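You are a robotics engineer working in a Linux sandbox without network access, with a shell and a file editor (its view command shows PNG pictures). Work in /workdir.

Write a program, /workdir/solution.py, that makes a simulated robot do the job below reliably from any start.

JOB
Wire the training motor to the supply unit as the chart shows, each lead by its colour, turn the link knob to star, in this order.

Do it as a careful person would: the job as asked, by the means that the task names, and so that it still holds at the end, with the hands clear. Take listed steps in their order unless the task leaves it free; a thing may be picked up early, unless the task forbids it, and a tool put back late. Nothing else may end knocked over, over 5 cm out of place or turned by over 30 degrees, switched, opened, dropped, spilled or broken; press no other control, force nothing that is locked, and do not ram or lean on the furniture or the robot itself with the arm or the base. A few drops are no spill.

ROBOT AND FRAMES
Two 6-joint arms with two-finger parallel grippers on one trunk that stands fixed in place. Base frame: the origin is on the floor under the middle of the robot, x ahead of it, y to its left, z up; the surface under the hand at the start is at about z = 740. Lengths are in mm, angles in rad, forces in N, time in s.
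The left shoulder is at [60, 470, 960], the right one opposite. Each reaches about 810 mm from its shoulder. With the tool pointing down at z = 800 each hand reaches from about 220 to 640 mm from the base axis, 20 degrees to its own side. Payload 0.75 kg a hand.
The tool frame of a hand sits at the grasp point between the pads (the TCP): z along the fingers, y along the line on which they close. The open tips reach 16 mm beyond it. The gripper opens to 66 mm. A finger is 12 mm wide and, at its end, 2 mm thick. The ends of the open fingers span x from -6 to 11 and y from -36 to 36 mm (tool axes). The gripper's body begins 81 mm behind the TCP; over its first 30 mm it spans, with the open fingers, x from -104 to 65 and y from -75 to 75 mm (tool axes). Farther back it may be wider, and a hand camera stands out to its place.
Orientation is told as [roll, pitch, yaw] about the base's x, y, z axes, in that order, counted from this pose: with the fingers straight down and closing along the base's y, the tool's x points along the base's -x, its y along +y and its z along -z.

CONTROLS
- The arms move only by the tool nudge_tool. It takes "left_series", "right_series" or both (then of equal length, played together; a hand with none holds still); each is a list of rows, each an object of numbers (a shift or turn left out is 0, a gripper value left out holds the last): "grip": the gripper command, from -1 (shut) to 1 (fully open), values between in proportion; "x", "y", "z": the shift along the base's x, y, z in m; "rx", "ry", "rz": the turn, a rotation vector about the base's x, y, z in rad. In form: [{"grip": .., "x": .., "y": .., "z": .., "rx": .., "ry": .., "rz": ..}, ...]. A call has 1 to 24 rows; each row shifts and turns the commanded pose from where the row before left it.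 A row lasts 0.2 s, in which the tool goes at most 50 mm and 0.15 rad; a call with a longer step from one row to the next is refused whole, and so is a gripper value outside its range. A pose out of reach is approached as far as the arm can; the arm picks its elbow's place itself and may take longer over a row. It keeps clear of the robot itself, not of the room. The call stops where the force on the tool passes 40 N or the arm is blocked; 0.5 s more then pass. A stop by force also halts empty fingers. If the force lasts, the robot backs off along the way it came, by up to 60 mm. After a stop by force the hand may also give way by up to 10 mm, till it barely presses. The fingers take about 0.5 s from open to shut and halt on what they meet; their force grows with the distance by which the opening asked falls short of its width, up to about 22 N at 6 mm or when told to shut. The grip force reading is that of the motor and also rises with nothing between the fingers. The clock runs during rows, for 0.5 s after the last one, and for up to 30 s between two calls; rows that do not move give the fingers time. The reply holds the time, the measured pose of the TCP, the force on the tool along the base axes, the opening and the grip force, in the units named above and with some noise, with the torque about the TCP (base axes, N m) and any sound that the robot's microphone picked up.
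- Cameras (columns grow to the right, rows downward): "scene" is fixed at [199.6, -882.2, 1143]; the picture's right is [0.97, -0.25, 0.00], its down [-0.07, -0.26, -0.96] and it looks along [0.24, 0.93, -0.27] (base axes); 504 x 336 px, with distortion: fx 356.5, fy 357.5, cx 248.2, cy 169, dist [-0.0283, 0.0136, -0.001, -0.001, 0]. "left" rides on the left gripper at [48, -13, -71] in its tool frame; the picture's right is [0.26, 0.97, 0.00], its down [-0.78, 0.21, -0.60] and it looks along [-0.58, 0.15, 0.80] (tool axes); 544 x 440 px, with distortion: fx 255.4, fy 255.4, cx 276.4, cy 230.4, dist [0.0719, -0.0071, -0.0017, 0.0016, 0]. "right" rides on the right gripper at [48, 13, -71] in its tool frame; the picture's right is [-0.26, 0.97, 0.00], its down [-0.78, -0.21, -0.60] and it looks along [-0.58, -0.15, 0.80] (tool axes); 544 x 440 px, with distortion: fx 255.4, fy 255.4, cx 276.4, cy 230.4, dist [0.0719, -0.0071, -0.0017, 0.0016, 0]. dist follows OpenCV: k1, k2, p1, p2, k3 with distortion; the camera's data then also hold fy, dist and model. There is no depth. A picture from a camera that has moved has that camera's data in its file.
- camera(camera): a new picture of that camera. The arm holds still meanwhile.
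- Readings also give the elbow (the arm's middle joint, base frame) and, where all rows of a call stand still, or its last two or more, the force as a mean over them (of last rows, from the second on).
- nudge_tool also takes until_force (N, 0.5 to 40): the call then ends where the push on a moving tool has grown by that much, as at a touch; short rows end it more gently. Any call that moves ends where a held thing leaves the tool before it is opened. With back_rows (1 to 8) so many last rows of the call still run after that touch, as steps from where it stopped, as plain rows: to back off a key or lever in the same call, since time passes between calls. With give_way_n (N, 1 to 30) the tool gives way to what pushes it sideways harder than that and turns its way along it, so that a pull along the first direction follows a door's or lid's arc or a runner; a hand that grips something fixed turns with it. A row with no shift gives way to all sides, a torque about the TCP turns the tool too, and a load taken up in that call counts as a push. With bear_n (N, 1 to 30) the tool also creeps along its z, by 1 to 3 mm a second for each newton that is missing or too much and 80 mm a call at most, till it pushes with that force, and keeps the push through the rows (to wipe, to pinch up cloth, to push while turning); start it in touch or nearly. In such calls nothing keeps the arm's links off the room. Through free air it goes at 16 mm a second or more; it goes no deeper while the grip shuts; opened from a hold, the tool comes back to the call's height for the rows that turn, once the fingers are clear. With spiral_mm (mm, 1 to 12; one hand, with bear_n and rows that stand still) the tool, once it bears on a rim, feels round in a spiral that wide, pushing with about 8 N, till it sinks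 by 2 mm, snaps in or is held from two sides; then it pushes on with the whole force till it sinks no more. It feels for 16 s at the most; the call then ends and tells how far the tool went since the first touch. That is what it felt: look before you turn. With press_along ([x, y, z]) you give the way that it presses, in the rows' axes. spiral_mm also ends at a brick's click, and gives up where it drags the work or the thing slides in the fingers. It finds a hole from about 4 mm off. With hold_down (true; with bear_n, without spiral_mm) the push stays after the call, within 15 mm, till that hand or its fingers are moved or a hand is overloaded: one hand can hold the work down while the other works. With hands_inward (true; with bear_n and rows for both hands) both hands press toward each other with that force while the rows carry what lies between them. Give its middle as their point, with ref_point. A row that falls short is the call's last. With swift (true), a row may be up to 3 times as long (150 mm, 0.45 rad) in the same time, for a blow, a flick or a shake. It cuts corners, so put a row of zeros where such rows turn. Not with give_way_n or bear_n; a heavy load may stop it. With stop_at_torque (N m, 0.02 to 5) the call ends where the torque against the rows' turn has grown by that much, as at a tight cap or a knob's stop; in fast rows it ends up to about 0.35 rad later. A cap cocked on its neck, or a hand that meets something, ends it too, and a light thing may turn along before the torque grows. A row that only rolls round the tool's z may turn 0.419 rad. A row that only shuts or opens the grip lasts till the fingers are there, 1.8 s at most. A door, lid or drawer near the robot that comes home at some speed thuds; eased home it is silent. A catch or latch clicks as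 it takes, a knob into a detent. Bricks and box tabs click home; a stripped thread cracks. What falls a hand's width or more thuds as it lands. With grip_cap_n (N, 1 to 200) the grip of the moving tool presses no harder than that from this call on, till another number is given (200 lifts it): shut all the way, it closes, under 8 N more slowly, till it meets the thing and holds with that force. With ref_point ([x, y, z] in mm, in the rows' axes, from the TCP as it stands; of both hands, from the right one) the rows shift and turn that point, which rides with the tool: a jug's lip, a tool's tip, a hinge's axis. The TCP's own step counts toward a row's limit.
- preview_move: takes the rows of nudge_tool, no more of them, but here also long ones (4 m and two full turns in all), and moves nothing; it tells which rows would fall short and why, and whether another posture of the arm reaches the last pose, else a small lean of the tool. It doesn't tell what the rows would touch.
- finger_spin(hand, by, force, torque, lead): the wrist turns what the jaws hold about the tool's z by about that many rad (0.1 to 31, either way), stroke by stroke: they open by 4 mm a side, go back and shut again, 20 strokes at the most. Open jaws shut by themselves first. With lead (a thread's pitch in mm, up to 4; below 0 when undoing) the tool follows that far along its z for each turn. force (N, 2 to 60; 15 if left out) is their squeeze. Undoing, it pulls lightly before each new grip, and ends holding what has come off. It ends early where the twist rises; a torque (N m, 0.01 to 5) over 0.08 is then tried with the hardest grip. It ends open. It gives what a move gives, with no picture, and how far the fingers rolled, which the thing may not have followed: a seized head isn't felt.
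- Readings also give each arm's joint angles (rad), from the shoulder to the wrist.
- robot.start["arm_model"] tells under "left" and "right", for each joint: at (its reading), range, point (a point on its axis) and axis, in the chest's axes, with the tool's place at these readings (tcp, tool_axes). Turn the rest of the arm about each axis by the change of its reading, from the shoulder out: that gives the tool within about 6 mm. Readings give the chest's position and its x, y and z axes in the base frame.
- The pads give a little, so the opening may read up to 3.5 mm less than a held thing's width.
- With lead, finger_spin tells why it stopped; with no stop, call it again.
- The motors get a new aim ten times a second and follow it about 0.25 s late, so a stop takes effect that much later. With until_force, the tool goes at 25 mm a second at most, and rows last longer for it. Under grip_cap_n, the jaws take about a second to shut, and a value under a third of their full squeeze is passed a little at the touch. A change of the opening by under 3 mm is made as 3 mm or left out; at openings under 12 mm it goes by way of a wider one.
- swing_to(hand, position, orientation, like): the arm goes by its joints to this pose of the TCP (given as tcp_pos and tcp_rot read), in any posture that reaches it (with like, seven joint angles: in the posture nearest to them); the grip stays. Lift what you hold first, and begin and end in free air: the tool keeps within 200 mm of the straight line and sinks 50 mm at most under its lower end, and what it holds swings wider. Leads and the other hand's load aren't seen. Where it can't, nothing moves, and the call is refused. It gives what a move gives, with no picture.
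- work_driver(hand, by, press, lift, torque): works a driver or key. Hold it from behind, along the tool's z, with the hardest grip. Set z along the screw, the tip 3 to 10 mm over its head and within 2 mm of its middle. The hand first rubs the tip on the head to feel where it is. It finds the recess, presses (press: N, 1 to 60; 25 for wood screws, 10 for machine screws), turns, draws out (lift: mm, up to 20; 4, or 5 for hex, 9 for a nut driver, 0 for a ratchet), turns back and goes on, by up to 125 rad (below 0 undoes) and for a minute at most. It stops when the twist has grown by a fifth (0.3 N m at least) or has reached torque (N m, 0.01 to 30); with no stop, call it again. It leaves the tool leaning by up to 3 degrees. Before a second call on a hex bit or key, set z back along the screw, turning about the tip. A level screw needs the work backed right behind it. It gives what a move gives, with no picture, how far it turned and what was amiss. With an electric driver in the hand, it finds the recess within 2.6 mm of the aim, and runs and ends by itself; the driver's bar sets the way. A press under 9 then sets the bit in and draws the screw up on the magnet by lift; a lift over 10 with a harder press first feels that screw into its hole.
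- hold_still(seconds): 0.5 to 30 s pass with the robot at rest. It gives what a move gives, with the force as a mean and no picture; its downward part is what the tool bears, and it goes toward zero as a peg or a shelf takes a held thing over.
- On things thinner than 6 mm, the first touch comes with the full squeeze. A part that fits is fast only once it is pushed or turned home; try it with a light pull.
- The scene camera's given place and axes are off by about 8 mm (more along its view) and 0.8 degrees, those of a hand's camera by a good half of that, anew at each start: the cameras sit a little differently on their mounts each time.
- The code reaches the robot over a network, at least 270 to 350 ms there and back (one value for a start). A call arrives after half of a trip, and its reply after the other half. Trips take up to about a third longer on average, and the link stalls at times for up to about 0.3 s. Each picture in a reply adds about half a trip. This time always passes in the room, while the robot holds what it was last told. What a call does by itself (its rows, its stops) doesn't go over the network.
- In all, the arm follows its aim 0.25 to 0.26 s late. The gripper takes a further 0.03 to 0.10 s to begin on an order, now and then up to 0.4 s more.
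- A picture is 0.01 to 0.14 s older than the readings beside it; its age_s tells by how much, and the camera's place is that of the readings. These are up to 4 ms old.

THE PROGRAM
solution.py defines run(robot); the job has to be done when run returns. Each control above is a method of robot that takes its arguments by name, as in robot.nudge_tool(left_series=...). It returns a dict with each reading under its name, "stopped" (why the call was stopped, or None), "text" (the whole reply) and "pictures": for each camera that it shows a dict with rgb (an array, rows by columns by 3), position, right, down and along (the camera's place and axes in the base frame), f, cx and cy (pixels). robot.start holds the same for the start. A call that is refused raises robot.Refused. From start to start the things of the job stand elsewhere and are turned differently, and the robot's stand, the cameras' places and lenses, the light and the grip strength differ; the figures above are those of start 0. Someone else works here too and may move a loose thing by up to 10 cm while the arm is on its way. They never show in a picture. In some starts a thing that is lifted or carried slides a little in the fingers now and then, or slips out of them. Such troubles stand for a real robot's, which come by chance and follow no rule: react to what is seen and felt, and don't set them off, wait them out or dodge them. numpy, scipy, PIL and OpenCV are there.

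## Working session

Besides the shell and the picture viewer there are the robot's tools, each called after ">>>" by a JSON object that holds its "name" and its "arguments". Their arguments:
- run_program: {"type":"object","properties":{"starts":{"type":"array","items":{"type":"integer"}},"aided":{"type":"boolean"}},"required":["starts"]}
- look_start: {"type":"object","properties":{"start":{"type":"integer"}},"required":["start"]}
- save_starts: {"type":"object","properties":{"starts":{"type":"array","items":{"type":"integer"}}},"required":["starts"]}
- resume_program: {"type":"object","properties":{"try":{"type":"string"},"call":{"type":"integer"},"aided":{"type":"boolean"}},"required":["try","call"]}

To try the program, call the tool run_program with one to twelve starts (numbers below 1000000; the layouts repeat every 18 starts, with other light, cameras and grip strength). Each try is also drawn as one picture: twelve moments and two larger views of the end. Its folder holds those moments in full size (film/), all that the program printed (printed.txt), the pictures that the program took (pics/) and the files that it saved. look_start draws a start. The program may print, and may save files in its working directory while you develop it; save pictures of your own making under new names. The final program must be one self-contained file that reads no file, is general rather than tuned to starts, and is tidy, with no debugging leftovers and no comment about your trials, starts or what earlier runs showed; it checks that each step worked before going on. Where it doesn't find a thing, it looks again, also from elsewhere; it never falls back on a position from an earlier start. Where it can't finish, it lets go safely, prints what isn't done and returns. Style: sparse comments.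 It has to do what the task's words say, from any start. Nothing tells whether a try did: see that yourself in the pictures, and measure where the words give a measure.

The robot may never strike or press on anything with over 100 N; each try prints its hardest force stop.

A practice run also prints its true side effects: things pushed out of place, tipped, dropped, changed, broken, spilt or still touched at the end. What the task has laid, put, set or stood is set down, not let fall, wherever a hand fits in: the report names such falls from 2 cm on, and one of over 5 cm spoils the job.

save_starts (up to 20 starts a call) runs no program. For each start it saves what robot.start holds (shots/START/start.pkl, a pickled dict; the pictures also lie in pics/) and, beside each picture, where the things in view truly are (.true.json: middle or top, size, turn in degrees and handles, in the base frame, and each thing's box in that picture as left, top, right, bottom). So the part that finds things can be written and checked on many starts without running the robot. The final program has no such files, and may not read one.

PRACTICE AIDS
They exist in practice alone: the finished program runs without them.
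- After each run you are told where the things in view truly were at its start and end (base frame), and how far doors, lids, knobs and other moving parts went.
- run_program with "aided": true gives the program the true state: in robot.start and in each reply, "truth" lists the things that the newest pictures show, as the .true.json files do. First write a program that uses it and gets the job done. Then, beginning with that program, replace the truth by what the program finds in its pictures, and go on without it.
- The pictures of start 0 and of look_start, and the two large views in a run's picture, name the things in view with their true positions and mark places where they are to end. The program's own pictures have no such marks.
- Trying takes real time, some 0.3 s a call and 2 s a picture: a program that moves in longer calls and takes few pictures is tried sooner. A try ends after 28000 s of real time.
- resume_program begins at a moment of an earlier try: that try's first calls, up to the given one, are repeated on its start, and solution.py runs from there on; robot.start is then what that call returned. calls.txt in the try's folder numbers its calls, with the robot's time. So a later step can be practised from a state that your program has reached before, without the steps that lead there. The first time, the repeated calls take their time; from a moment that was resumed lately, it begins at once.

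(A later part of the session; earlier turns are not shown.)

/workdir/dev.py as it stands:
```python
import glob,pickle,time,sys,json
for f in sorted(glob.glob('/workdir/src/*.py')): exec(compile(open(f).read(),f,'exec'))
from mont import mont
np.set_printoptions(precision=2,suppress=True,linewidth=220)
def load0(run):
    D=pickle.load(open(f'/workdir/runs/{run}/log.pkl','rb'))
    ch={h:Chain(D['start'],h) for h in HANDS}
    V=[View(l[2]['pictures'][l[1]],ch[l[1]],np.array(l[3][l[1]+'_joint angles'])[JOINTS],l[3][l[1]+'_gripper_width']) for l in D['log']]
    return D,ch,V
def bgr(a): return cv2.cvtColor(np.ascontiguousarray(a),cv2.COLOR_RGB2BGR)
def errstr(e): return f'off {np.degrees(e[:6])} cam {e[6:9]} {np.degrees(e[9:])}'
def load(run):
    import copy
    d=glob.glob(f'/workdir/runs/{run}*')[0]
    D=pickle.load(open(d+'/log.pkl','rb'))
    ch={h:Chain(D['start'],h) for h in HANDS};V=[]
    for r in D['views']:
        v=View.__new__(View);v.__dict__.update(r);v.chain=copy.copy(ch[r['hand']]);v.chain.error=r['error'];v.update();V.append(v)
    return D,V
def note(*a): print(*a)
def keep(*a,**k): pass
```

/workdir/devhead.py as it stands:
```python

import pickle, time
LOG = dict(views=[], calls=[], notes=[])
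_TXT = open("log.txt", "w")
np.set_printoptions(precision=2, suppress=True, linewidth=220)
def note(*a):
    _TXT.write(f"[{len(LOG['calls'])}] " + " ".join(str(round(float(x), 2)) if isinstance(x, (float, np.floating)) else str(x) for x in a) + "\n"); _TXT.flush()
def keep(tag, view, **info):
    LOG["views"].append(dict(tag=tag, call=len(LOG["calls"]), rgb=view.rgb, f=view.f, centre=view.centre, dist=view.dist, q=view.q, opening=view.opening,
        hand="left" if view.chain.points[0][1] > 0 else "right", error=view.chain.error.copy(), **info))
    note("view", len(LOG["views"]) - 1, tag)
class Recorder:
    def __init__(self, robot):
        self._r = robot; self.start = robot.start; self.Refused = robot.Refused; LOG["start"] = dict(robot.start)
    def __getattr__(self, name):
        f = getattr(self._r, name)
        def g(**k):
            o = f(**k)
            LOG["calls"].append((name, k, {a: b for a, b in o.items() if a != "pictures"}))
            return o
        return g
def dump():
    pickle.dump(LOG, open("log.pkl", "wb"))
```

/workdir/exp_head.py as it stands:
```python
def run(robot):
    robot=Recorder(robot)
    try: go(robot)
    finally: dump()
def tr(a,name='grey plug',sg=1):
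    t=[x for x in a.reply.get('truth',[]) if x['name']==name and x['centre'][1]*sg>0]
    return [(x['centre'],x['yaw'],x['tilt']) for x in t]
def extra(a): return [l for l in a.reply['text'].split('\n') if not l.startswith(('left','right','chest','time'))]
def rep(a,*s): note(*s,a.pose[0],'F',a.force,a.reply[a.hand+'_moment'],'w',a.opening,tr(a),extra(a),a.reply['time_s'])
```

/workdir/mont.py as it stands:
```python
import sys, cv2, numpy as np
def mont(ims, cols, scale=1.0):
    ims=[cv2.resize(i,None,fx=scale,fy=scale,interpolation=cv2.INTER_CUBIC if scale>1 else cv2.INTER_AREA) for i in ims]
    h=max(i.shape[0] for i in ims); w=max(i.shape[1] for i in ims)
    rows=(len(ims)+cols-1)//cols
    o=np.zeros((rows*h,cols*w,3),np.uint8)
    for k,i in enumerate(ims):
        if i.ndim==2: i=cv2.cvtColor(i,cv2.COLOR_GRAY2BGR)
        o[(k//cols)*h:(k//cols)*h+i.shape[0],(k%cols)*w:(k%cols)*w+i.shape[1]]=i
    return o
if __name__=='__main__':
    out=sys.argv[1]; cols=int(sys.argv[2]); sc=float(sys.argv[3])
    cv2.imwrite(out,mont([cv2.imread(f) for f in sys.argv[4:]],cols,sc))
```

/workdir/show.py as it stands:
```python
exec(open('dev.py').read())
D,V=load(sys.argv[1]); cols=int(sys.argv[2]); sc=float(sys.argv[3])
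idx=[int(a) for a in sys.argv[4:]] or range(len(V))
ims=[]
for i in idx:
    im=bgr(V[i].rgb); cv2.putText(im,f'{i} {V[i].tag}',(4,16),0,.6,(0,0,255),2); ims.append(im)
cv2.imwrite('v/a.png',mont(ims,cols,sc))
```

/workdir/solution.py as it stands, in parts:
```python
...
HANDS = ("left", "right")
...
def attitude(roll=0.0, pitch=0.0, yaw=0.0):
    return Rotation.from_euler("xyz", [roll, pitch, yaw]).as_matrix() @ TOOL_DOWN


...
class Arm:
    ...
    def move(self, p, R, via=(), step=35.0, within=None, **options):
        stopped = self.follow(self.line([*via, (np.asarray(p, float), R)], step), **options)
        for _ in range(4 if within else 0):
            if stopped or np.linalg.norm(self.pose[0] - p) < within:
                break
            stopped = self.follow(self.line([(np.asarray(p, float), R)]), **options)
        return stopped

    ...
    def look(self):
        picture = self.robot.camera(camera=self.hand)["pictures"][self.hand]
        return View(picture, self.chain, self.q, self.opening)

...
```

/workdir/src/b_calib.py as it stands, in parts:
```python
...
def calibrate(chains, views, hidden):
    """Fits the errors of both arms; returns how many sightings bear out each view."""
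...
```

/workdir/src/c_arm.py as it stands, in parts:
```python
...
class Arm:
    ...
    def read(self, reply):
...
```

View /workdir/v/a.png

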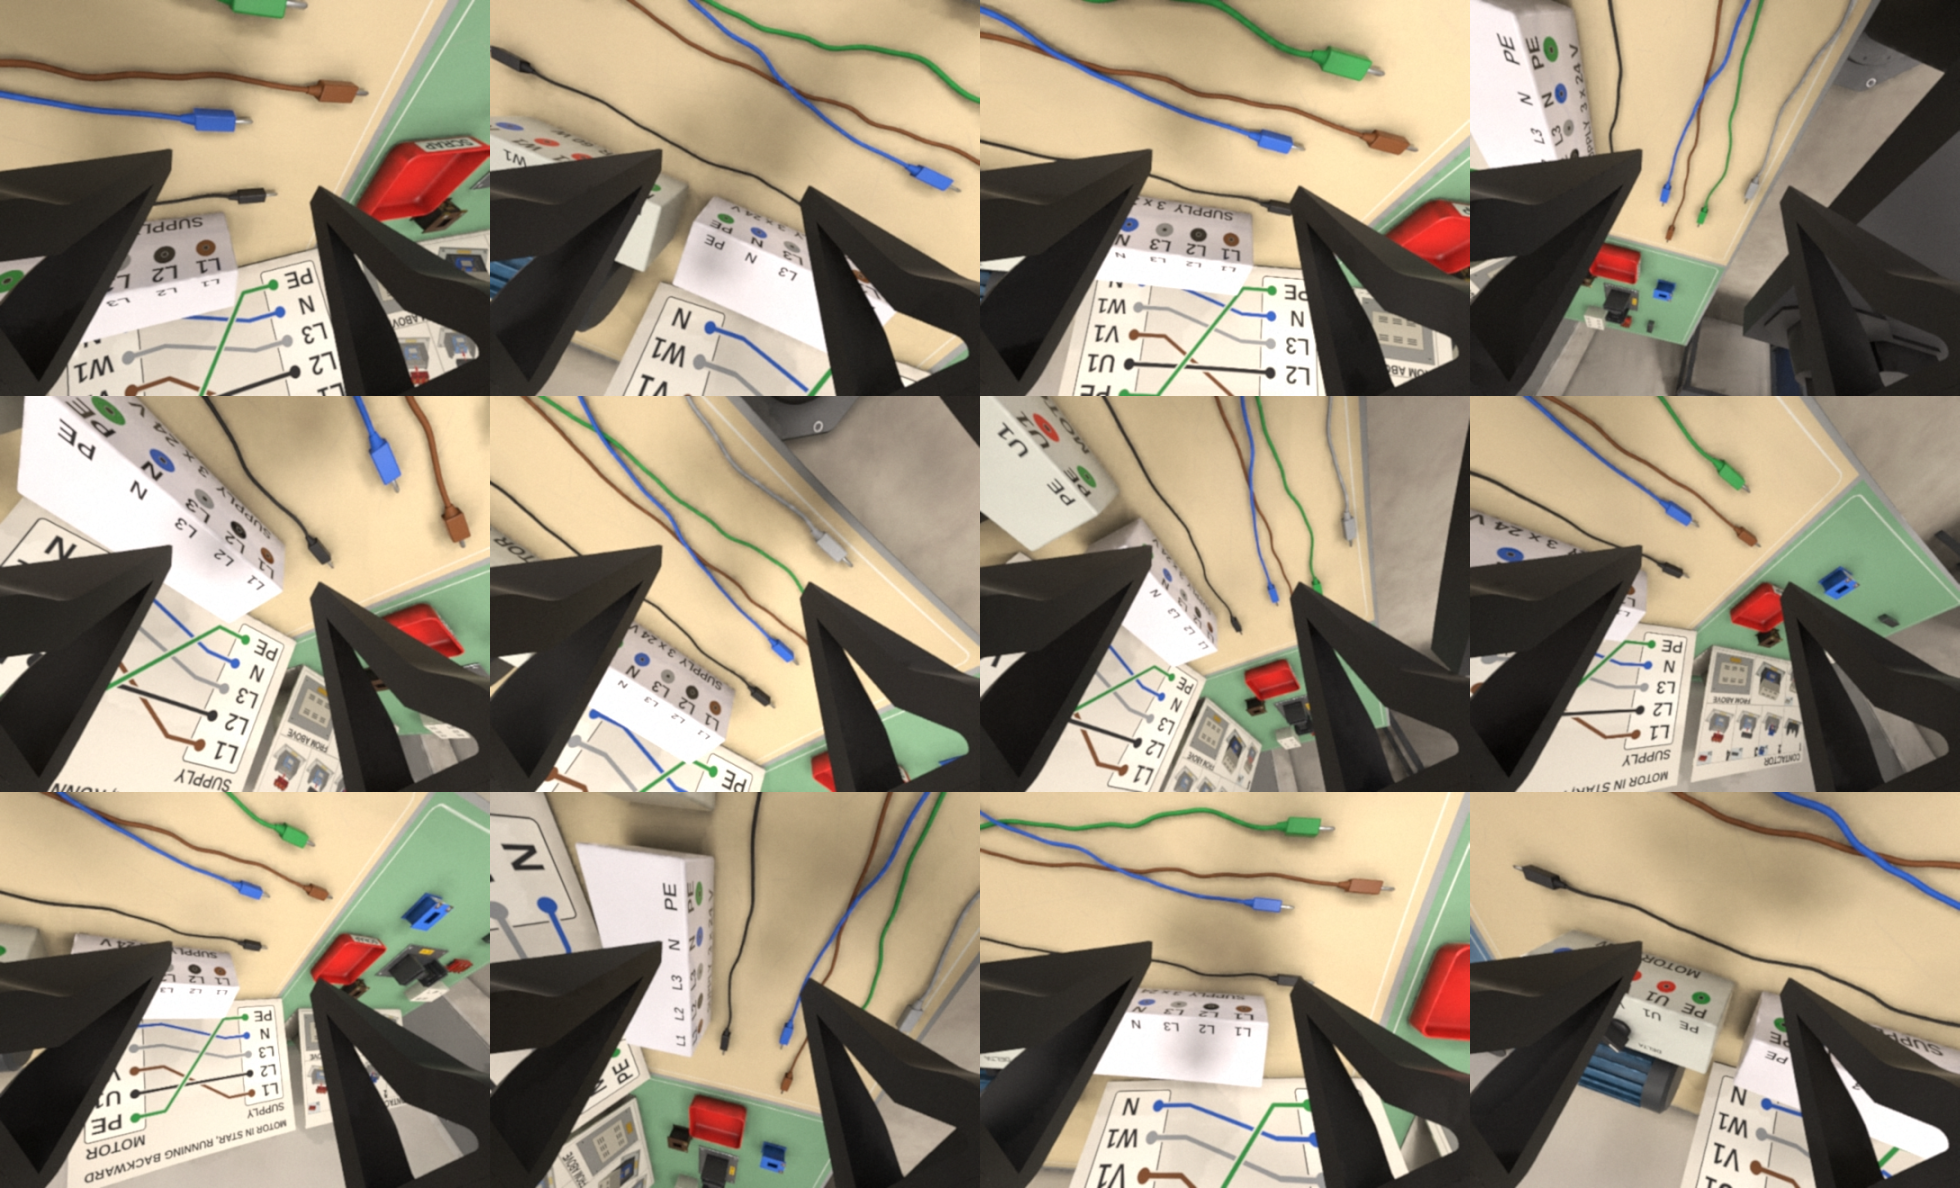

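```bash
cd /workdir; python - <<'E'
exec(open('dev.py').read())
D,V=load('006')
for i,v in enumerate(V): print(i,v.tag,v.call,v.tcp,v.opening)
cv2.imwrite('v/a.png',mont([bgr(v.rgb) for v in V[:9]],3,1.15))
E
```

```text
0 pre 6 [292.97 214.63 777.68] 23.8
1 pre 10 [294.12 213.65 759.15] 23.8
2 shut 12 [294.58 213.26 759.13] 12.0
3 lift 14 [294.14 212.96 811.06] 12.0
4 far 16 [406.56 136.05 826.42] 12.0
5 near 19 [463.36 132.11 799.47] 12.0
6 near 23 [485.44 133.31 800.33] 12.0
7 in 27 [492.86 133.75 799.23] 12.0
8 in 34 [501.   131.7  796.71] 12.3
9 open 36 [501.15 131.94 796.76] 24.1
10 off 39 [490.49 133.12 834.21] 65.5
```

View /workdir/v/a.png

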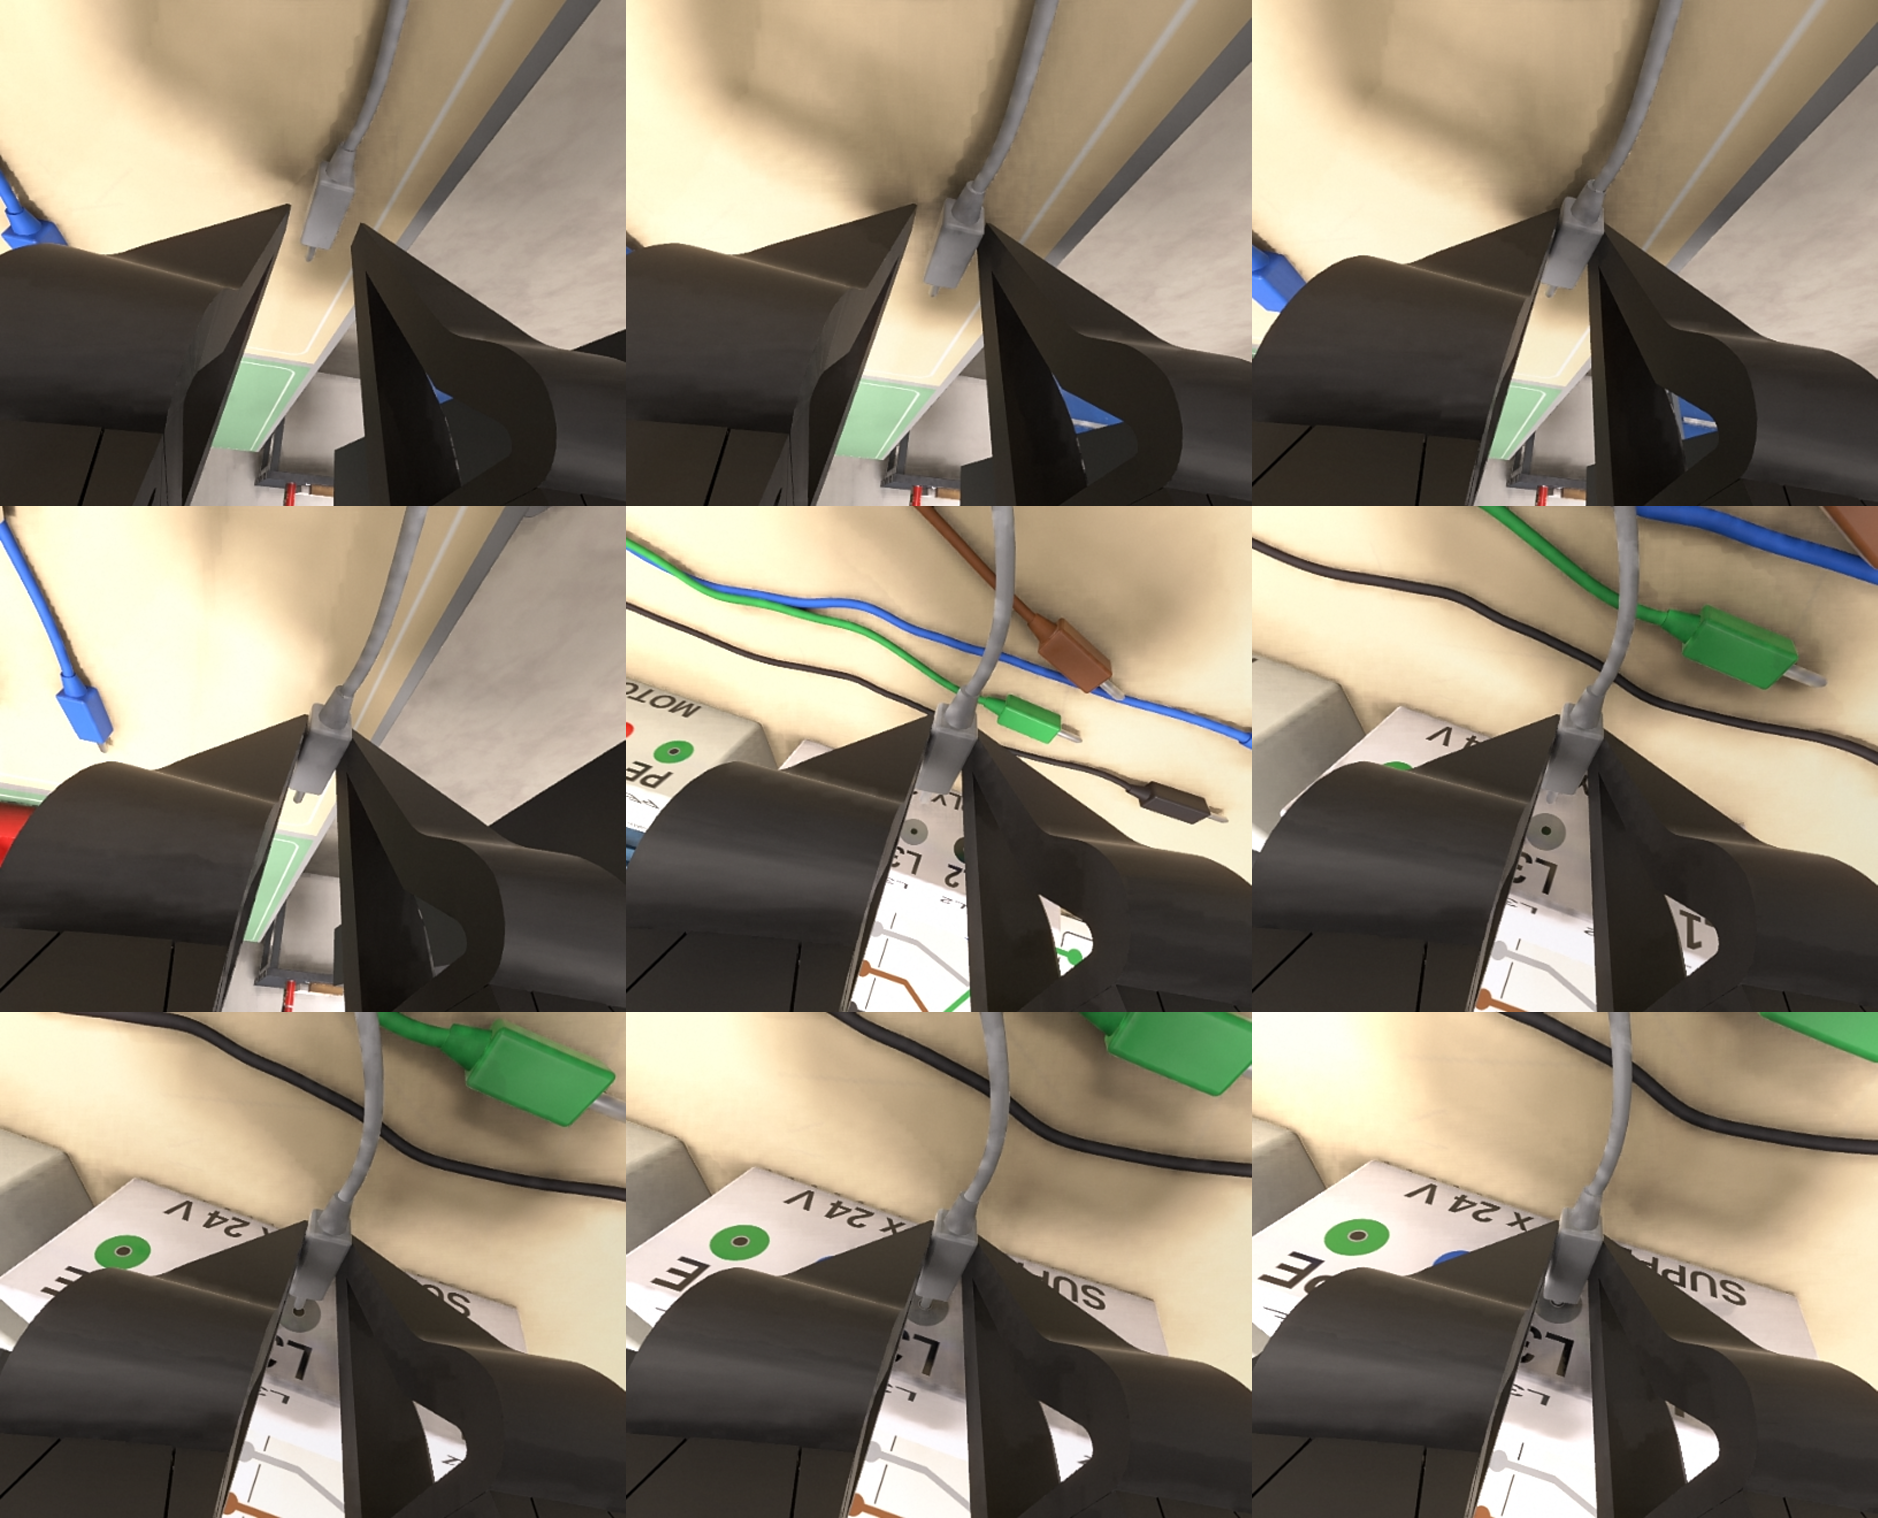

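```bash
cd /workdir; df -h . | tail -1; du -sh runs shots; cat > exp_survey.py <<'E'
SURVEY = [(330, 380, 1000, 0.0, 0.1, 0.0), (420, 330, 1000, 0.15, 0.0, 0.35), (470, 230, 980, -0.2, 0.05, -0.3),
          (440, 270, 890, 0.1, -0.2, 1.5), (340, 130, 900, -0.1, -0.26, 1.6), (300, 110, 980, 0.0, 0.05, 0.4),
          (380, 100, 1000, -0.15, -0.2, 0.0), (410, 80, 870, -0.45, -0.3, 0.0), (330, 60, 880, -0.2, -0.55, -0.3),
          (330, 220, 870, 0.1, -0.55, 0.1), (380, 320, 870, 0.2, -0.35, -0.6)]
def go(robot):
    arms=[Arm(robot,h) for h in HANDS]
    truth={}
    LOG['truth']=robot.start['truth']
    def park(a): a.move((300,430*a.side,1020),attitude(),step=48)
    for a in arms: park(a)
    views=[]
    for a in arms:
        s=a.side
        for x,y,z,r,p,w in SURVEY:
            st=a.move((x,y*s,z),attitude(r*s,p,w*s),step=48)
            if st: note('stopped',st)
            v=a.look(); views.append(v); keep('survey',v)
        park(a)
    hid={a.chain:np.percentile([v.rgb.max(2) for v in views if v.chain is a.chain],75,axis=0)<85 for a in arms}
    t=time.time(); sup=calibrate([a.chain for a in arms],views,[hid[v.chain] for v in views]); note(sup,time.time()-t)
    LOG['err']={a.hand:a.chain.error.copy() for a in arms}
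    T=robot.start['truth']; kn=[t for t in T if t['name']=='link knob'][0]['pivot']; fx,k=kn[0]-55,kn[1]
    for a in arms:
        s=a.side; yc=k+(250 if s>0 else 0)
        ps=[((fx-110,yc+s*60,850),attitude(-.2*s,-.6,0)),((fx-90,yc+s*10,870),attitude(-.35*s,-.45,.2*s))]
        if s>0: ps+=[((fx-90,yc+20,1010),attitude(-.15,-.65,0)),((fx-110,yc-20,1060),attitude(-.2,-.3,0))]
        else: ps+=[((kn[0]-30,k-40,900),attitude(.4,-.45,0))]
        for p,R in ps:
            try: a.move(p,R,step=48); keep('aimed',a.look())
            except Trouble as e: note(e)
        for t in T:
            if t['name'].endswith('plug') and t['centre'][1]*s>0:
                c=np.array(t['centre']); L=[u for u in T if u['name']==t['name'].replace('plug','lead')]
                if not L: continue
                e=min(L[0]['corners'],key=lambda q:np.linalg.norm(q-c)); d=c-e
                try:
                    a.move(c+[0,0,135],attitude(0,-.26,np.arctan2(d[1],d[0])),step=48); keep('plug '+t['name'],a.look())
                except Trouble as e: note(e)
        park(a)
E
cat src/*.py devhead.py exp_head.py exp_survey.py > solution.py
```

```text
/dev/vda        252G  1.7G   80G   3% /
255M	runs
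51M	shots
```

>>> {"name": "run_program", "arguments": {"starts": [0,1,2,3,4,5,6,7,8], "aided": true}}

```text
start 0: the program ran to its end; ended at 136 s after 84 calls; force stops 0; side effects: none; picture: runs/010_start0/film.png
truly, at the start (base frame, mm): brown lead middle [382.0, -70.0, 743.0]; brown plug middle [404.0, 182.0, 746.0], turned -11.0 degrees; brown plug middle [390.0, -327.0, 746.0], turned 40.0 degrees; black lead middle [463.0, 18.0, 743.0]; black plug middle [465.0, 279.0, 746.0], turned 46.0 degrees; black plug middle [461.0, -245.0, 746.0], turned 55.0 degrees; grey lead middle [294.0, -33.0, 743.0]; grey plug middle [294.0, 230.0, 746.0], turned 50.0 degrees; grey plug middle [294.0, -294.0, 746.0], turned 46.0 degrees; blue lead middle [422.0, 34.0, 743.0]; blue plug middle [414.0, 296.0, 746.0], turned 80.0 degrees; blue plug middle [433.0, -227.0, 746.0], turned 91.0 degrees; green lead middle [404.0, -78.0, 744.0]; green plug middle [441.0, 179.0, 746.0], turned 155.0 degrees; green plug middle [354.0, -334.0, 746.0], turned -29.0 degrees; link knob middle [582.0, -120.0, 830.0], turned to -45.0 degrees (shut -45.0, open 45.0)
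truly, at the end (base frame, mm): brown lead middle [382.0, -70.0, 743.0]; brown plug middle [404.0, 182.0, 746.0], turned -11.0 degrees; brown plug middle [390.0, -327.0, 746.0], turned 40.0 degrees; black lead middle [463.0, 18.0, 743.0]; black plug middle [465.0, 279.0, 746.0], turned 46.0 degrees; black plug middle [461.0, -245.0, 746.0], turned 55.0 degrees; grey lead middle [294.0, -33.0, 743.0]; grey plug middle [294.0, 230.0, 746.0], turned 50.0 degrees; grey plug middle [294.0, -294.0, 746.0], turned 46.0 degrees; blue lead middle [422.0, 34.0, 743.0]; blue plug middle [414.0, 296.0, 746.0], turned 80.0 degrees; blue plug middle [433.0, -227.0, 746.0], turned 91.0 degrees; green lead middle [404.0, -78.0, 744.0]; green plug middle [441.0, 179.0, 746.0], turned 155.0 degrees; green plug middle [354.0, -334.0, 746.0], turned -29.0 degrees; link knob middle [582.0, -120.0, 830.0], turned to -45.0 degrees (shut -45.0, open 45.0)
truly, parts that move: link knob turns from -45 (shut) to 45 (open) degrees: -45 at the start, -45 to -45 on the way, -45 at the end

start 1: the program ran to its end; ended at 139 s after 82 calls; force stops 0; side effects: none; picture: runs/010_start1/film.png
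truly, at the start (base frame, mm): brown lead middle [373.0, -125.0, 743.0]; brown plug middle [394.0, 135.0, 746.0], turned 27.0 degrees; brown plug middle [358.0, -387.0, 746.0], turned 156.0 degrees; black lead middle [493.0, -144.0, 745.0]; black plug middle [511.0, 116.0, 746.0], turned -91.0 degrees; black plug middle [478.0, -406.0, 746.0], turned 51.0 degrees; grey lead middle [372.0, 39.0, 744.0]; grey plug middle [391.0, 298.0, 746.0], turned 7.0 degrees; grey plug middle [381.0, -221.0, 747.0], turned -87.0 degrees; blue lead middle [489.0, -3.0, 743.0]; blue plug middle [522.0, 250.0, 746.0], turned 95.0 degrees; blue plug middle [431.0, -249.0, 746.0], turned 169.0 degrees; green lead middle [470.0, 47.0, 743.0]; green plug middle [441.0, 307.0, 746.0], turned 108.0 degrees; green plug middle [511.0, -212.0, 746.0], turned 63.0 degrees; link knob middle [582.0, -170.0, 830.0], turned to -45.0 degrees (shut -45.0, open 45.0)
truly, at the end (base frame, mm): brown lead middle [373.0, -125.0, 743.0]; brown plug middle [394.0, 135.0, 746.0], turned 27.0 degrees; brown plug middle [358.0, -387.0, 746.0], turned 156.0 degrees; black lead middle [493.0, -144.0, 745.0]; black plug middle [511.0, 116.0, 746.0], turned -91.0 degrees; black plug middle [478.0, -406.0, 746.0], turned 51.0 degrees; grey lead middle [372.0, 39.0, 744.0]; grey plug middle [391.0, 298.0, 746.0], turned 7.0 degrees; grey plug middle [381.0, -221.0, 747.0], turned -87.0 degrees; blue lead middle [489.0, -3.0, 743.0]; blue plug middle [522.0, 250.0, 746.0], turned 95.0 degrees; blue plug middle [431.0, -249.0, 746.0], turned 169.0 degrees; green lead middle [470.0, 47.0, 743.0]; green plug middle [441.0, 307.0, 746.0], turned 108.0 degrees; green plug middle [511.0, -212.0, 746.0], turned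 63.0 degrees; link knob middle [582.0, -170.0, 830.0], turned to -45.0 degrees (shut -45.0, open 45.0)
truly, parts that move: link knob turns from -45 (shut) to 45 (open) degrees: -45 at the start, -45 to -45 on the way, -45 at the end

start 2: the program ran to its end; ended at 136 s after 84 calls; force stops 0; side effects: none; picture: runs/010_start2/film.png
truly, at the start (base frame, mm): brown lead middle [513.0, 64.0, 743.0]; brown plug middle [525.0, 326.0, 746.0], turned 125.0 degrees; brown plug middle [501.0, -198.0, 746.0], turned 128.0 degrees; black lead middle [459.0, -83.0, 743.0]; black plug middle [439.0, 178.0, 746.0], turned 51.0 degrees; black plug middle [478.0, -345.0, 746.0], turned 60.0 degrees; grey lead middle [304.0, 46.0, 743.0]; grey plug middle [305.0, 308.0, 746.0], turned 50.0 degrees; grey plug middle [303.0, -216.0, 746.0], turned 46.0 degrees; blue lead middle [399.0, -7.0, 743.0]; blue plug middle [415.0, 255.0, 746.0], turned 84.0 degrees; blue plug middle [384.0, -268.0, 746.0], turned 58.0 degrees; green lead middle [377.0, 81.0, 743.0]; green plug middle [412.0, 340.0, 746.0], turned 125.0 degrees; green plug middle [342.0, -179.0, 746.0], turned 104.0 degrees; link knob middle [582.0, -120.0, 830.0], turned to -45.0 degrees (shut -45.0, open 45.0)
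truly, at the end (base frame, mm): brown lead middle [513.0, 64.0, 743.0]; brown plug middle [525.0, 326.0, 746.0], turned 125.0 degrees; brown plug middle [501.0, -198.0, 746.0], turned 128.0 degrees; black lead middle [459.0, -83.0, 743.0]; black plug middle [439.0, 178.0, 746.0], turned 51.0 degrees; black plug middle [478.0, -345.0, 746.0], turned 60.0 degrees; grey lead middle [304.0, 46.0, 743.0]; grey plug middle [305.0, 308.0, 746.0], turned 50.0 degrees; grey plug middle [303.0, -216.0, 746.0], turned 46.0 degrees; blue lead middle [399.0, -7.0, 743.0]; blue plug middle [415.0, 255.0, 746.0], turned 84.0 degrees; blue plug middle [384.0, -268.0, 746.0], turned 58.0 degrees; green lead middle [377.0, 81.0, 743.0]; green plug middle [412.0, 340.0, 746.0], turned 125.0 degrees; green plug middle [342.0, -179.0, 746.0], turned 104.0 degrees; link knob middle [582.0, -120.0, 830.0], turned to -45.0 degrees (shut -45.0, open 45.0)
truly, parts that move: link knob turns from -45 (shut) to 45 (open) degrees: -45 at the start, -45 to -45 on the way, -45 at the end

start 3: the program ran to its end; ended at 132 s after 84 calls; force stops 0; side effects: none; picture: runs/010_start3/film.png
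truly, at the start (base frame, mm): brown lead middle [390.0, -14.0, 743.0]; brown plug middle [391.0, 249.0, 746.0], turned 123.0 degrees; brown plug middle [389.0, -275.0, 746.0], turned -171.0 degrees; black lead middle [471.0, -75.0, 743.0]; black plug middle [467.0, 187.0, 747.0], turned -92.0 degrees; black plug middle [476.0, -337.0, 746.0], turned 72.0 degrees; grey lead middle [375.0, -110.0, 743.0]; grey plug middle [360.0, 152.0, 746.0], turned 63.0 degrees; grey plug middle [392.0, -371.0, 746.0], turned 57.0 degrees; blue lead middle [459.0, 22.0, 743.0]; blue plug middle [488.0, 283.0, 746.0], turned 102.0 degrees; blue plug middle [430.0, -238.0, 746.0], turned 12.0 degrees; green lead middle [334.0, -37.0, 743.0]; green plug middle [342.0, 225.0, 746.0], turned 131.0 degrees; green plug middle [328.0, -299.0, 746.0], turned 110.0 degrees; link knob middle [582.0, -170.0, 830.0], turned to -45.0 degrees (shut -45.0, open 45.0)
truly, at the end (base frame, mm): brown lead middle [390.0, -14.0, 743.0]; brown plug middle [391.0, 249.0, 746.0], turned 123.0 degrees; brown plug middle [389.0, -275.0, 746.0], turned -171.0 degrees; black lead middle [471.0, -75.0, 743.0]; black plug middle [467.0, 187.0, 747.0], turned -92.0 degrees; black plug middle [476.0, -337.0, 746.0], turned 72.0 degrees; grey lead middle [375.0, -110.0, 743.0]; grey plug middle [360.0, 152.0, 746.0], turned 63.0 degrees; grey plug middle [392.0, -371.0, 746.0], turned 57.0 degrees; blue lead middle [459.0, 22.0, 743.0]; blue plug middle [488.0, 283.0, 746.0], turned 102.0 degrees; blue plug middle [430.0, -238.0, 746.0], turned 12.0 degrees; green lead middle [334.0, -37.0, 743.0]; green plug middle [342.0, 225.0, 746.0], turned 131.0 degrees; green plug middle [328.0, -299.0, 746.0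], turned 110.0 degrees; link knob middle [582.0, -170.0, 830.0], turned to -45.0 degrees (shut -45.0, open 45.0)
truly, parts that move: link knob turns from -45 (shut) to 45 (open) degrees: -45 at the start, -45 to -45 on the way, -45 at the end

start 4: the program ran to its end; ended at 138 s after 84 calls; force stops 0; side effects: none; picture: runs/010_start4/film.png
truly, at the start (base frame, mm): brown lead middle [416.0, -166.0, 744.0]; brown plug middle [366.0, 86.0, 746.0], turned 103.0 degrees; brown plug middle [411.0, -426.0, 746.0], turned 114.0 degrees; black lead middle [431.0, -71.0, 744.0]; black plug middle [446.0, 187.0, 746.0], turned 150.0 degrees; black plug middle [431.0, -332.0, 746.0], turned 8.0 degrees; grey lead middle [252.0, -171.0, 743.0]; grey plug middle [235.0, 91.0, 746.0], turned 54.0 degrees; grey plug middle [271.0, -432.0, 746.0], turned 50.0 degrees; blue lead middle [365.0, -46.0, 743.0]; blue plug middle [348.0, 216.0, 746.0], turned 72.0 degrees; blue plug middle [384.0, -307.0, 746.0], turned 72.0 degrees; green lead middle [305.0, -126.0, 743.0]; green plug middle [275.0, 134.0, 746.0], turned 139.0 degrees; green plug middle [335.0, -387.0, 746.0], turned 118.0 degrees; link knob middle [532.0, -220.0, 830.0], turned to -45.0 degrees (shut -45.0, open 45.0)
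truly, at the end (base frame, mm): brown lead middle [416.0, -166.0, 744.0]; brown plug middle [366.0, 86.0, 746.0], turned 103.0 degrees; brown plug middle [411.0, -426.0, 746.0], turned 114.0 degrees; black lead middle [431.0, -71.0, 744.0]; black plug middle [446.0, 187.0, 746.0], turned 150.0 degrees; black plug middle [431.0, -332.0, 746.0], turned 8.0 degrees; grey lead middle [252.0, -171.0, 743.0]; grey plug middle [235.0, 91.0, 746.0], turned 54.0 degrees; grey plug middle [271.0, -432.0, 746.0], turned 50.0 degrees; blue lead middle [365.0, -46.0, 743.0]; blue plug middle [348.0, 216.0, 746.0], turned 72.0 degrees; blue plug middle [384.0, -307.0, 746.0], turned 72.0 degrees; green lead middle [305.0, -126.0, 743.0]; green plug middle [275.0, 134.0, 746.0], turned 139.0 degrees; green plug middle [335.0, -387.0, 746.0], turned 118.0 degrees; link knob middle [532.0, -220.0, 830.0], turned to -45.0 degrees (shut -45.0, open 45.0)
truly, parts that move: link knob turns from -45 (shut) to 45 (open) degrees: -45 at the start, -45 to -45 on the way, -45 at the end

start 5: the program ran to its end; ended at 135 s after 82 calls; force stops 0; side effects: none; picture: runs/010_start5/film.png
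truly, at the start (base frame, mm): brown lead middle [308.0, -47.0, 743.0]; brown plug middle [346.0, 211.0, 746.0], turned -156.0 degrees; brown plug middle [284.0, -307.0, 746.0], turned -153.0 degrees; black lead middle [372.0, -45.0, 743.0]; black plug middle [401.0, 215.0, 746.0], turned 69.0 degrees; black plug middle [342.0, -306.0, 746.0], turned 24.0 degrees; grey lead middle [237.0, -21.0, 743.0]; grey plug middle [233.0, 241.0, 746.0], turned 51.0 degrees; grey plug middle [242.0, -283.0, 746.0], turned 47.0 degrees; blue lead middle [435.0, 117.0, 743.0]; blue plug middle [429.0, 379.0, 746.0], turned 88.0 degrees; blue plug middle [441.0, -145.0, 746.0], turned 64.0 degrees; green lead middle [391.0, 98.0, 745.0]; green plug middle [382.0, 354.0, 746.0], turned 1.0 degrees; green plug middle [335.0, -143.0, 747.0], turned -126.0 degrees; link knob middle [532.0, -70.0, 830.0], turned to -45.0 degrees (shut -45.0, open 45.0)
truly, at the end (base frame, mm): brown lead middle [308.0, -47.0, 743.0]; brown plug middle [346.0, 211.0, 746.0], turned -156.0 degrees; brown plug middle [284.0, -307.0, 746.0], turned -153.0 degrees; black lead middle [372.0, -45.0, 743.0]; black plug middle [401.0, 215.0, 746.0], turned 69.0 degrees; black plug middle [342.0, -306.0, 746.0], turned 24.0 degrees; grey lead middle [237.0, -21.0, 743.0]; grey plug middle [233.0, 241.0, 746.0], turned 51.0 degrees; grey plug middle [242.0, -283.0, 746.0], turned 47.0 degrees; blue lead middle [435.0, 117.0, 743.0]; blue plug middle [429.0, 379.0, 746.0], turned 88.0 degrees; green lead middle [391.0, 98.0, 745.0]; green plug middle [382.0, 354.0, 746.0], turned 1.0 degrees; green plug middle [335.0, -143.0, 747.0], turned -126.0 degrees; link knob middle [532.0, -70.0, 830.0], turned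 to -45.0 degrees (shut -45.0, open 45.0); relay middle [310.0, -485.0, 758.0], turned -78.0 degrees
truly, parts that move: link knob turns from -45 (shut) to 45 (open) degrees: -45 at the start, -45 to -45 on the way, -45 at the end

start 6: the program ran to its end; ended at 133 s after 82 calls; force stops 0; side effects: none; picture: runs/010_start6/film.png
truly, at the start (base frame, mm): brown lead middle [375.0, -71.0, 743.0]; brown plug middle [365.0, 189.0, 746.0], turned 176.0 degrees; brown plug middle [375.0, -328.0, 746.0], turned -8.0 degrees; black lead middle [494.0, -25.0, 743.0]; black plug middle [435.0, 229.0, 747.0], turned -70.0 degrees; black plug middle [534.0, -284.0, 746.0], turned 81.0 degrees; grey lead middle [373.0, -121.0, 745.0]; grey plug middle [409.0, 136.0, 746.0], turned -40.0 degrees; grey plug middle [341.0, -378.0, 746.0], turned -180.0 degrees; blue lead middle [454.0, 99.0, 743.0]; blue plug middle [480.0, 360.0, 746.0], turned 114.0 degrees; blue plug middle [427.0, -161.0, 746.0], turned 44.0 degrees; green lead middle [385.0, 93.0, 744.0]; green plug middle [408.0, 352.0, 746.0], turned 105.0 degrees; green plug middle [297.0, -138.0, 747.0], turned -141.0 degrees; link knob middle [582.0, -120.0, 830.0], turned to -45.0 degrees (shut -45.0, open 45.0)
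truly, at the end (base frame, mm): brown lead middle [375.0, -71.0, 743.0]; brown plug middle [365.0, 189.0, 746.0], turned 176.0 degrees; brown plug middle [375.0, -328.0, 746.0], turned -8.0 degrees; black lead middle [494.0, -25.0, 743.0]; black plug middle [435.0, 229.0, 747.0], turned -70.0 degrees; black plug middle [534.0, -284.0, 746.0], turned 81.0 degrees; grey lead middle [373.0, -121.0, 745.0]; grey plug middle [409.0, 136.0, 746.0], turned -40.0 degrees; grey plug middle [341.0, -378.0, 746.0], turned -180.0 degrees; blue lead middle [454.0, 99.0, 743.0]; blue plug middle [480.0, 360.0, 746.0], turned 114.0 degrees; blue plug middle [427.0, -161.0, 746.0], turned 44.0 degrees; green lead middle [385.0, 93.0, 744.0]; green plug middle [408.0, 352.0, 746.0], turned 105.0 degrees; green plug middle [297.0, -138.0, 747.0], turned -141.0 degrees; link knob middle [582.0, -120.0, 830.0], turned to -45.0 degrees (shut -45.0, open 45.0)
truly, parts that move: link knob turns from -45 (shut) to 45 (open) degrees: -45 at the start, -45 to -45 on the way, -45 at the end

start 7: the program ran to its end; ended at 137 s after 84 calls; force stops 0; side effects: none; picture: runs/010_start7/film.png
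truly, at the start (base frame, mm): brown lead middle [497.0, -114.0, 743.0]; brown plug middle [501.0, 148.0, 746.0], turned 126.0 degrees; brown plug middle [493.0, -376.0, 746.0], turned 129.0 degrees; black lead middle [455.0, -31.0, 743.0]; black plug middle [468.0, 229.0, 746.0], turned 12.0 degrees; black plug middle [408.0, -287.0, 746.0], turned 6.0 degrees; grey lead middle [304.0, -36.0, 743.0]; grey plug middle [296.0, 227.0, 746.0], turned 62.0 degrees; grey plug middle [300.0, -298.0, 746.0], turned 61.0 degrees; blue lead middle [415.0, 63.0, 743.0]; blue plug middle [452.0, 321.0, 746.0], turned 47.0 degrees; blue plug middle [374.0, -195.0, 746.0], turned 8.0 degrees; green lead middle [337.0, 68.0, 743.0]; green plug middle [316.0, 328.0, 746.0], turned 124.0 degrees; green plug middle [359.0, -194.0, 746.0], turned 30.0 degrees; link knob middle [582.0, -120.0, 830.0], turned to -45.0 degrees (shut -45.0, open 45.0)
truly, at the end (base frame, mm): brown lead middle [497.0, -114.0, 743.0]; brown plug middle [501.0, 148.0, 746.0], turned 126.0 degrees; brown plug middle [493.0, -376.0, 746.0], turned 129.0 degrees; black lead middle [455.0, -31.0, 743.0]; black plug middle [468.0, 229.0, 746.0], turned 12.0 degrees; black plug middle [408.0, -287.0, 746.0], turned 6.0 degrees; grey lead middle [304.0, -36.0, 743.0]; grey plug middle [296.0, 227.0, 746.0], turned 62.0 degrees; grey plug middle [300.0, -298.0, 746.0], turned 61.0 degrees; blue lead middle [415.0, 63.0, 743.0]; blue plug middle [452.0, 321.0, 746.0], turned 47.0 degrees; blue plug middle [374.0, -195.0, 746.0], turned 8.0 degrees; green lead middle [337.0, 68.0, 743.0]; green plug middle [316.0, 328.0, 746.0], turned 124.0 degrees; green plug middle [359.0, -194.0, 746.0], turned 30.0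 degrees; link knob middle [582.0, -120.0, 830.0], turned to -45.0 degrees (shut -45.0, open 45.0)
truly, parts that move: link knob turns from -45 (shut) to 45 (open) degrees: -45 at the start, -45 to -45 on the way, -45 at the end

start 8: the program ran to its end; ended at 137 s after 84 calls; force stops 0; side effects: none; picture: runs/010_start8/film.png
truly, at the start (base frame, mm): brown lead middle [393.0, -46.0, 743.0]; brown plug middle [391.0, 216.0, 746.0], turned 128.0 degrees; brown plug middle [394.0, -308.0, 746.0], turned 130.0 degrees; black lead middle [486.0, -18.0, 743.0]; black plug middle [498.0, 244.0, 746.0], turned 45.0 degrees; black plug middle [473.0, -280.0, 746.0], turned 53.0 degrees; grey lead middle [332.0, -123.0, 743.0]; grey plug middle [313.0, 138.0, 746.0], turned 54.0 degrees; grey plug middle [351.0, -384.0, 746.0], turned 50.0 degrees; blue lead middle [433.0, -9.0, 743.0]; blue plug middle [437.0, 253.0, 746.0], turned 86.0 degrees; blue plug middle [429.0, -271.0, 746.0], turned 62.0 degrees; green lead middle [446.0, -153.0, 743.0]; green plug middle [447.0, 108.0, 746.0], turned 128.0 degrees; green plug middle [418.0, -413.0, 746.0], turned 95.0 degrees; link knob middle [582.0, -170.0, 830.0], turned to -45.0 degrees (shut -45.0, open 45.0)
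truly, at the end (base frame, mm): brown lead middle [393.0, -46.0, 743.0]; brown plug middle [391.0, 216.0, 746.0], turned 128.0 degrees; brown plug middle [394.0, -308.0, 746.0], turned 130.0 degrees; black lead middle [486.0, -18.0, 743.0]; black plug middle [498.0, 244.0, 746.0], turned 45.0 degrees; black plug middle [473.0, -280.0, 746.0], turned 53.0 degrees; grey lead middle [332.0, -123.0, 743.0]; grey plug middle [313.0, 138.0, 746.0], turned 54.0 degrees; grey plug middle [351.0, -384.0, 746.0], turned 50.0 degrees; blue lead middle [433.0, -9.0, 743.0]; blue plug middle [437.0, 253.0, 746.0], turned 86.0 degrees; blue plug middle [429.0, -271.0, 746.0], turned 62.0 degrees; green lead middle [446.0, -153.0, 743.0]; green plug middle [447.0, 108.0, 746.0], turned 128.0 degrees; green plug middle [418.0, -413.0, 746.0], turned 95.0 degrees; link knob middle [582.0, -170.0, 830.0], turned to -45.0 degrees (shut -45.0, open 45.0)
truly, parts that move: link knob turns from -45 (shut) to 45 (open) degrees: -45 at the start, -45 to -45 on the way, -45 at the end
```

```bash
cd /workdir; for s in 0 4 7; do grep -v view runs/010_start$s/log.txt; done; python show.py 010_start7 7 0.52
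```

```text
[48] [ 68  53  73   0   5  75 169  92 104  74 117   0   4  28   0   1  22 104 115 132   4  64] 4.04
[48] [ 34  31  95   0   0  82 136  78 152  87 117   4   1  65   2  23  29 136 104 162  24  91] 6.64
[48] [ 61  51 108   0  15  55 200 112 143  92 173   8   7  37   0   0  33 140 150 147   7  89] 5.4
```

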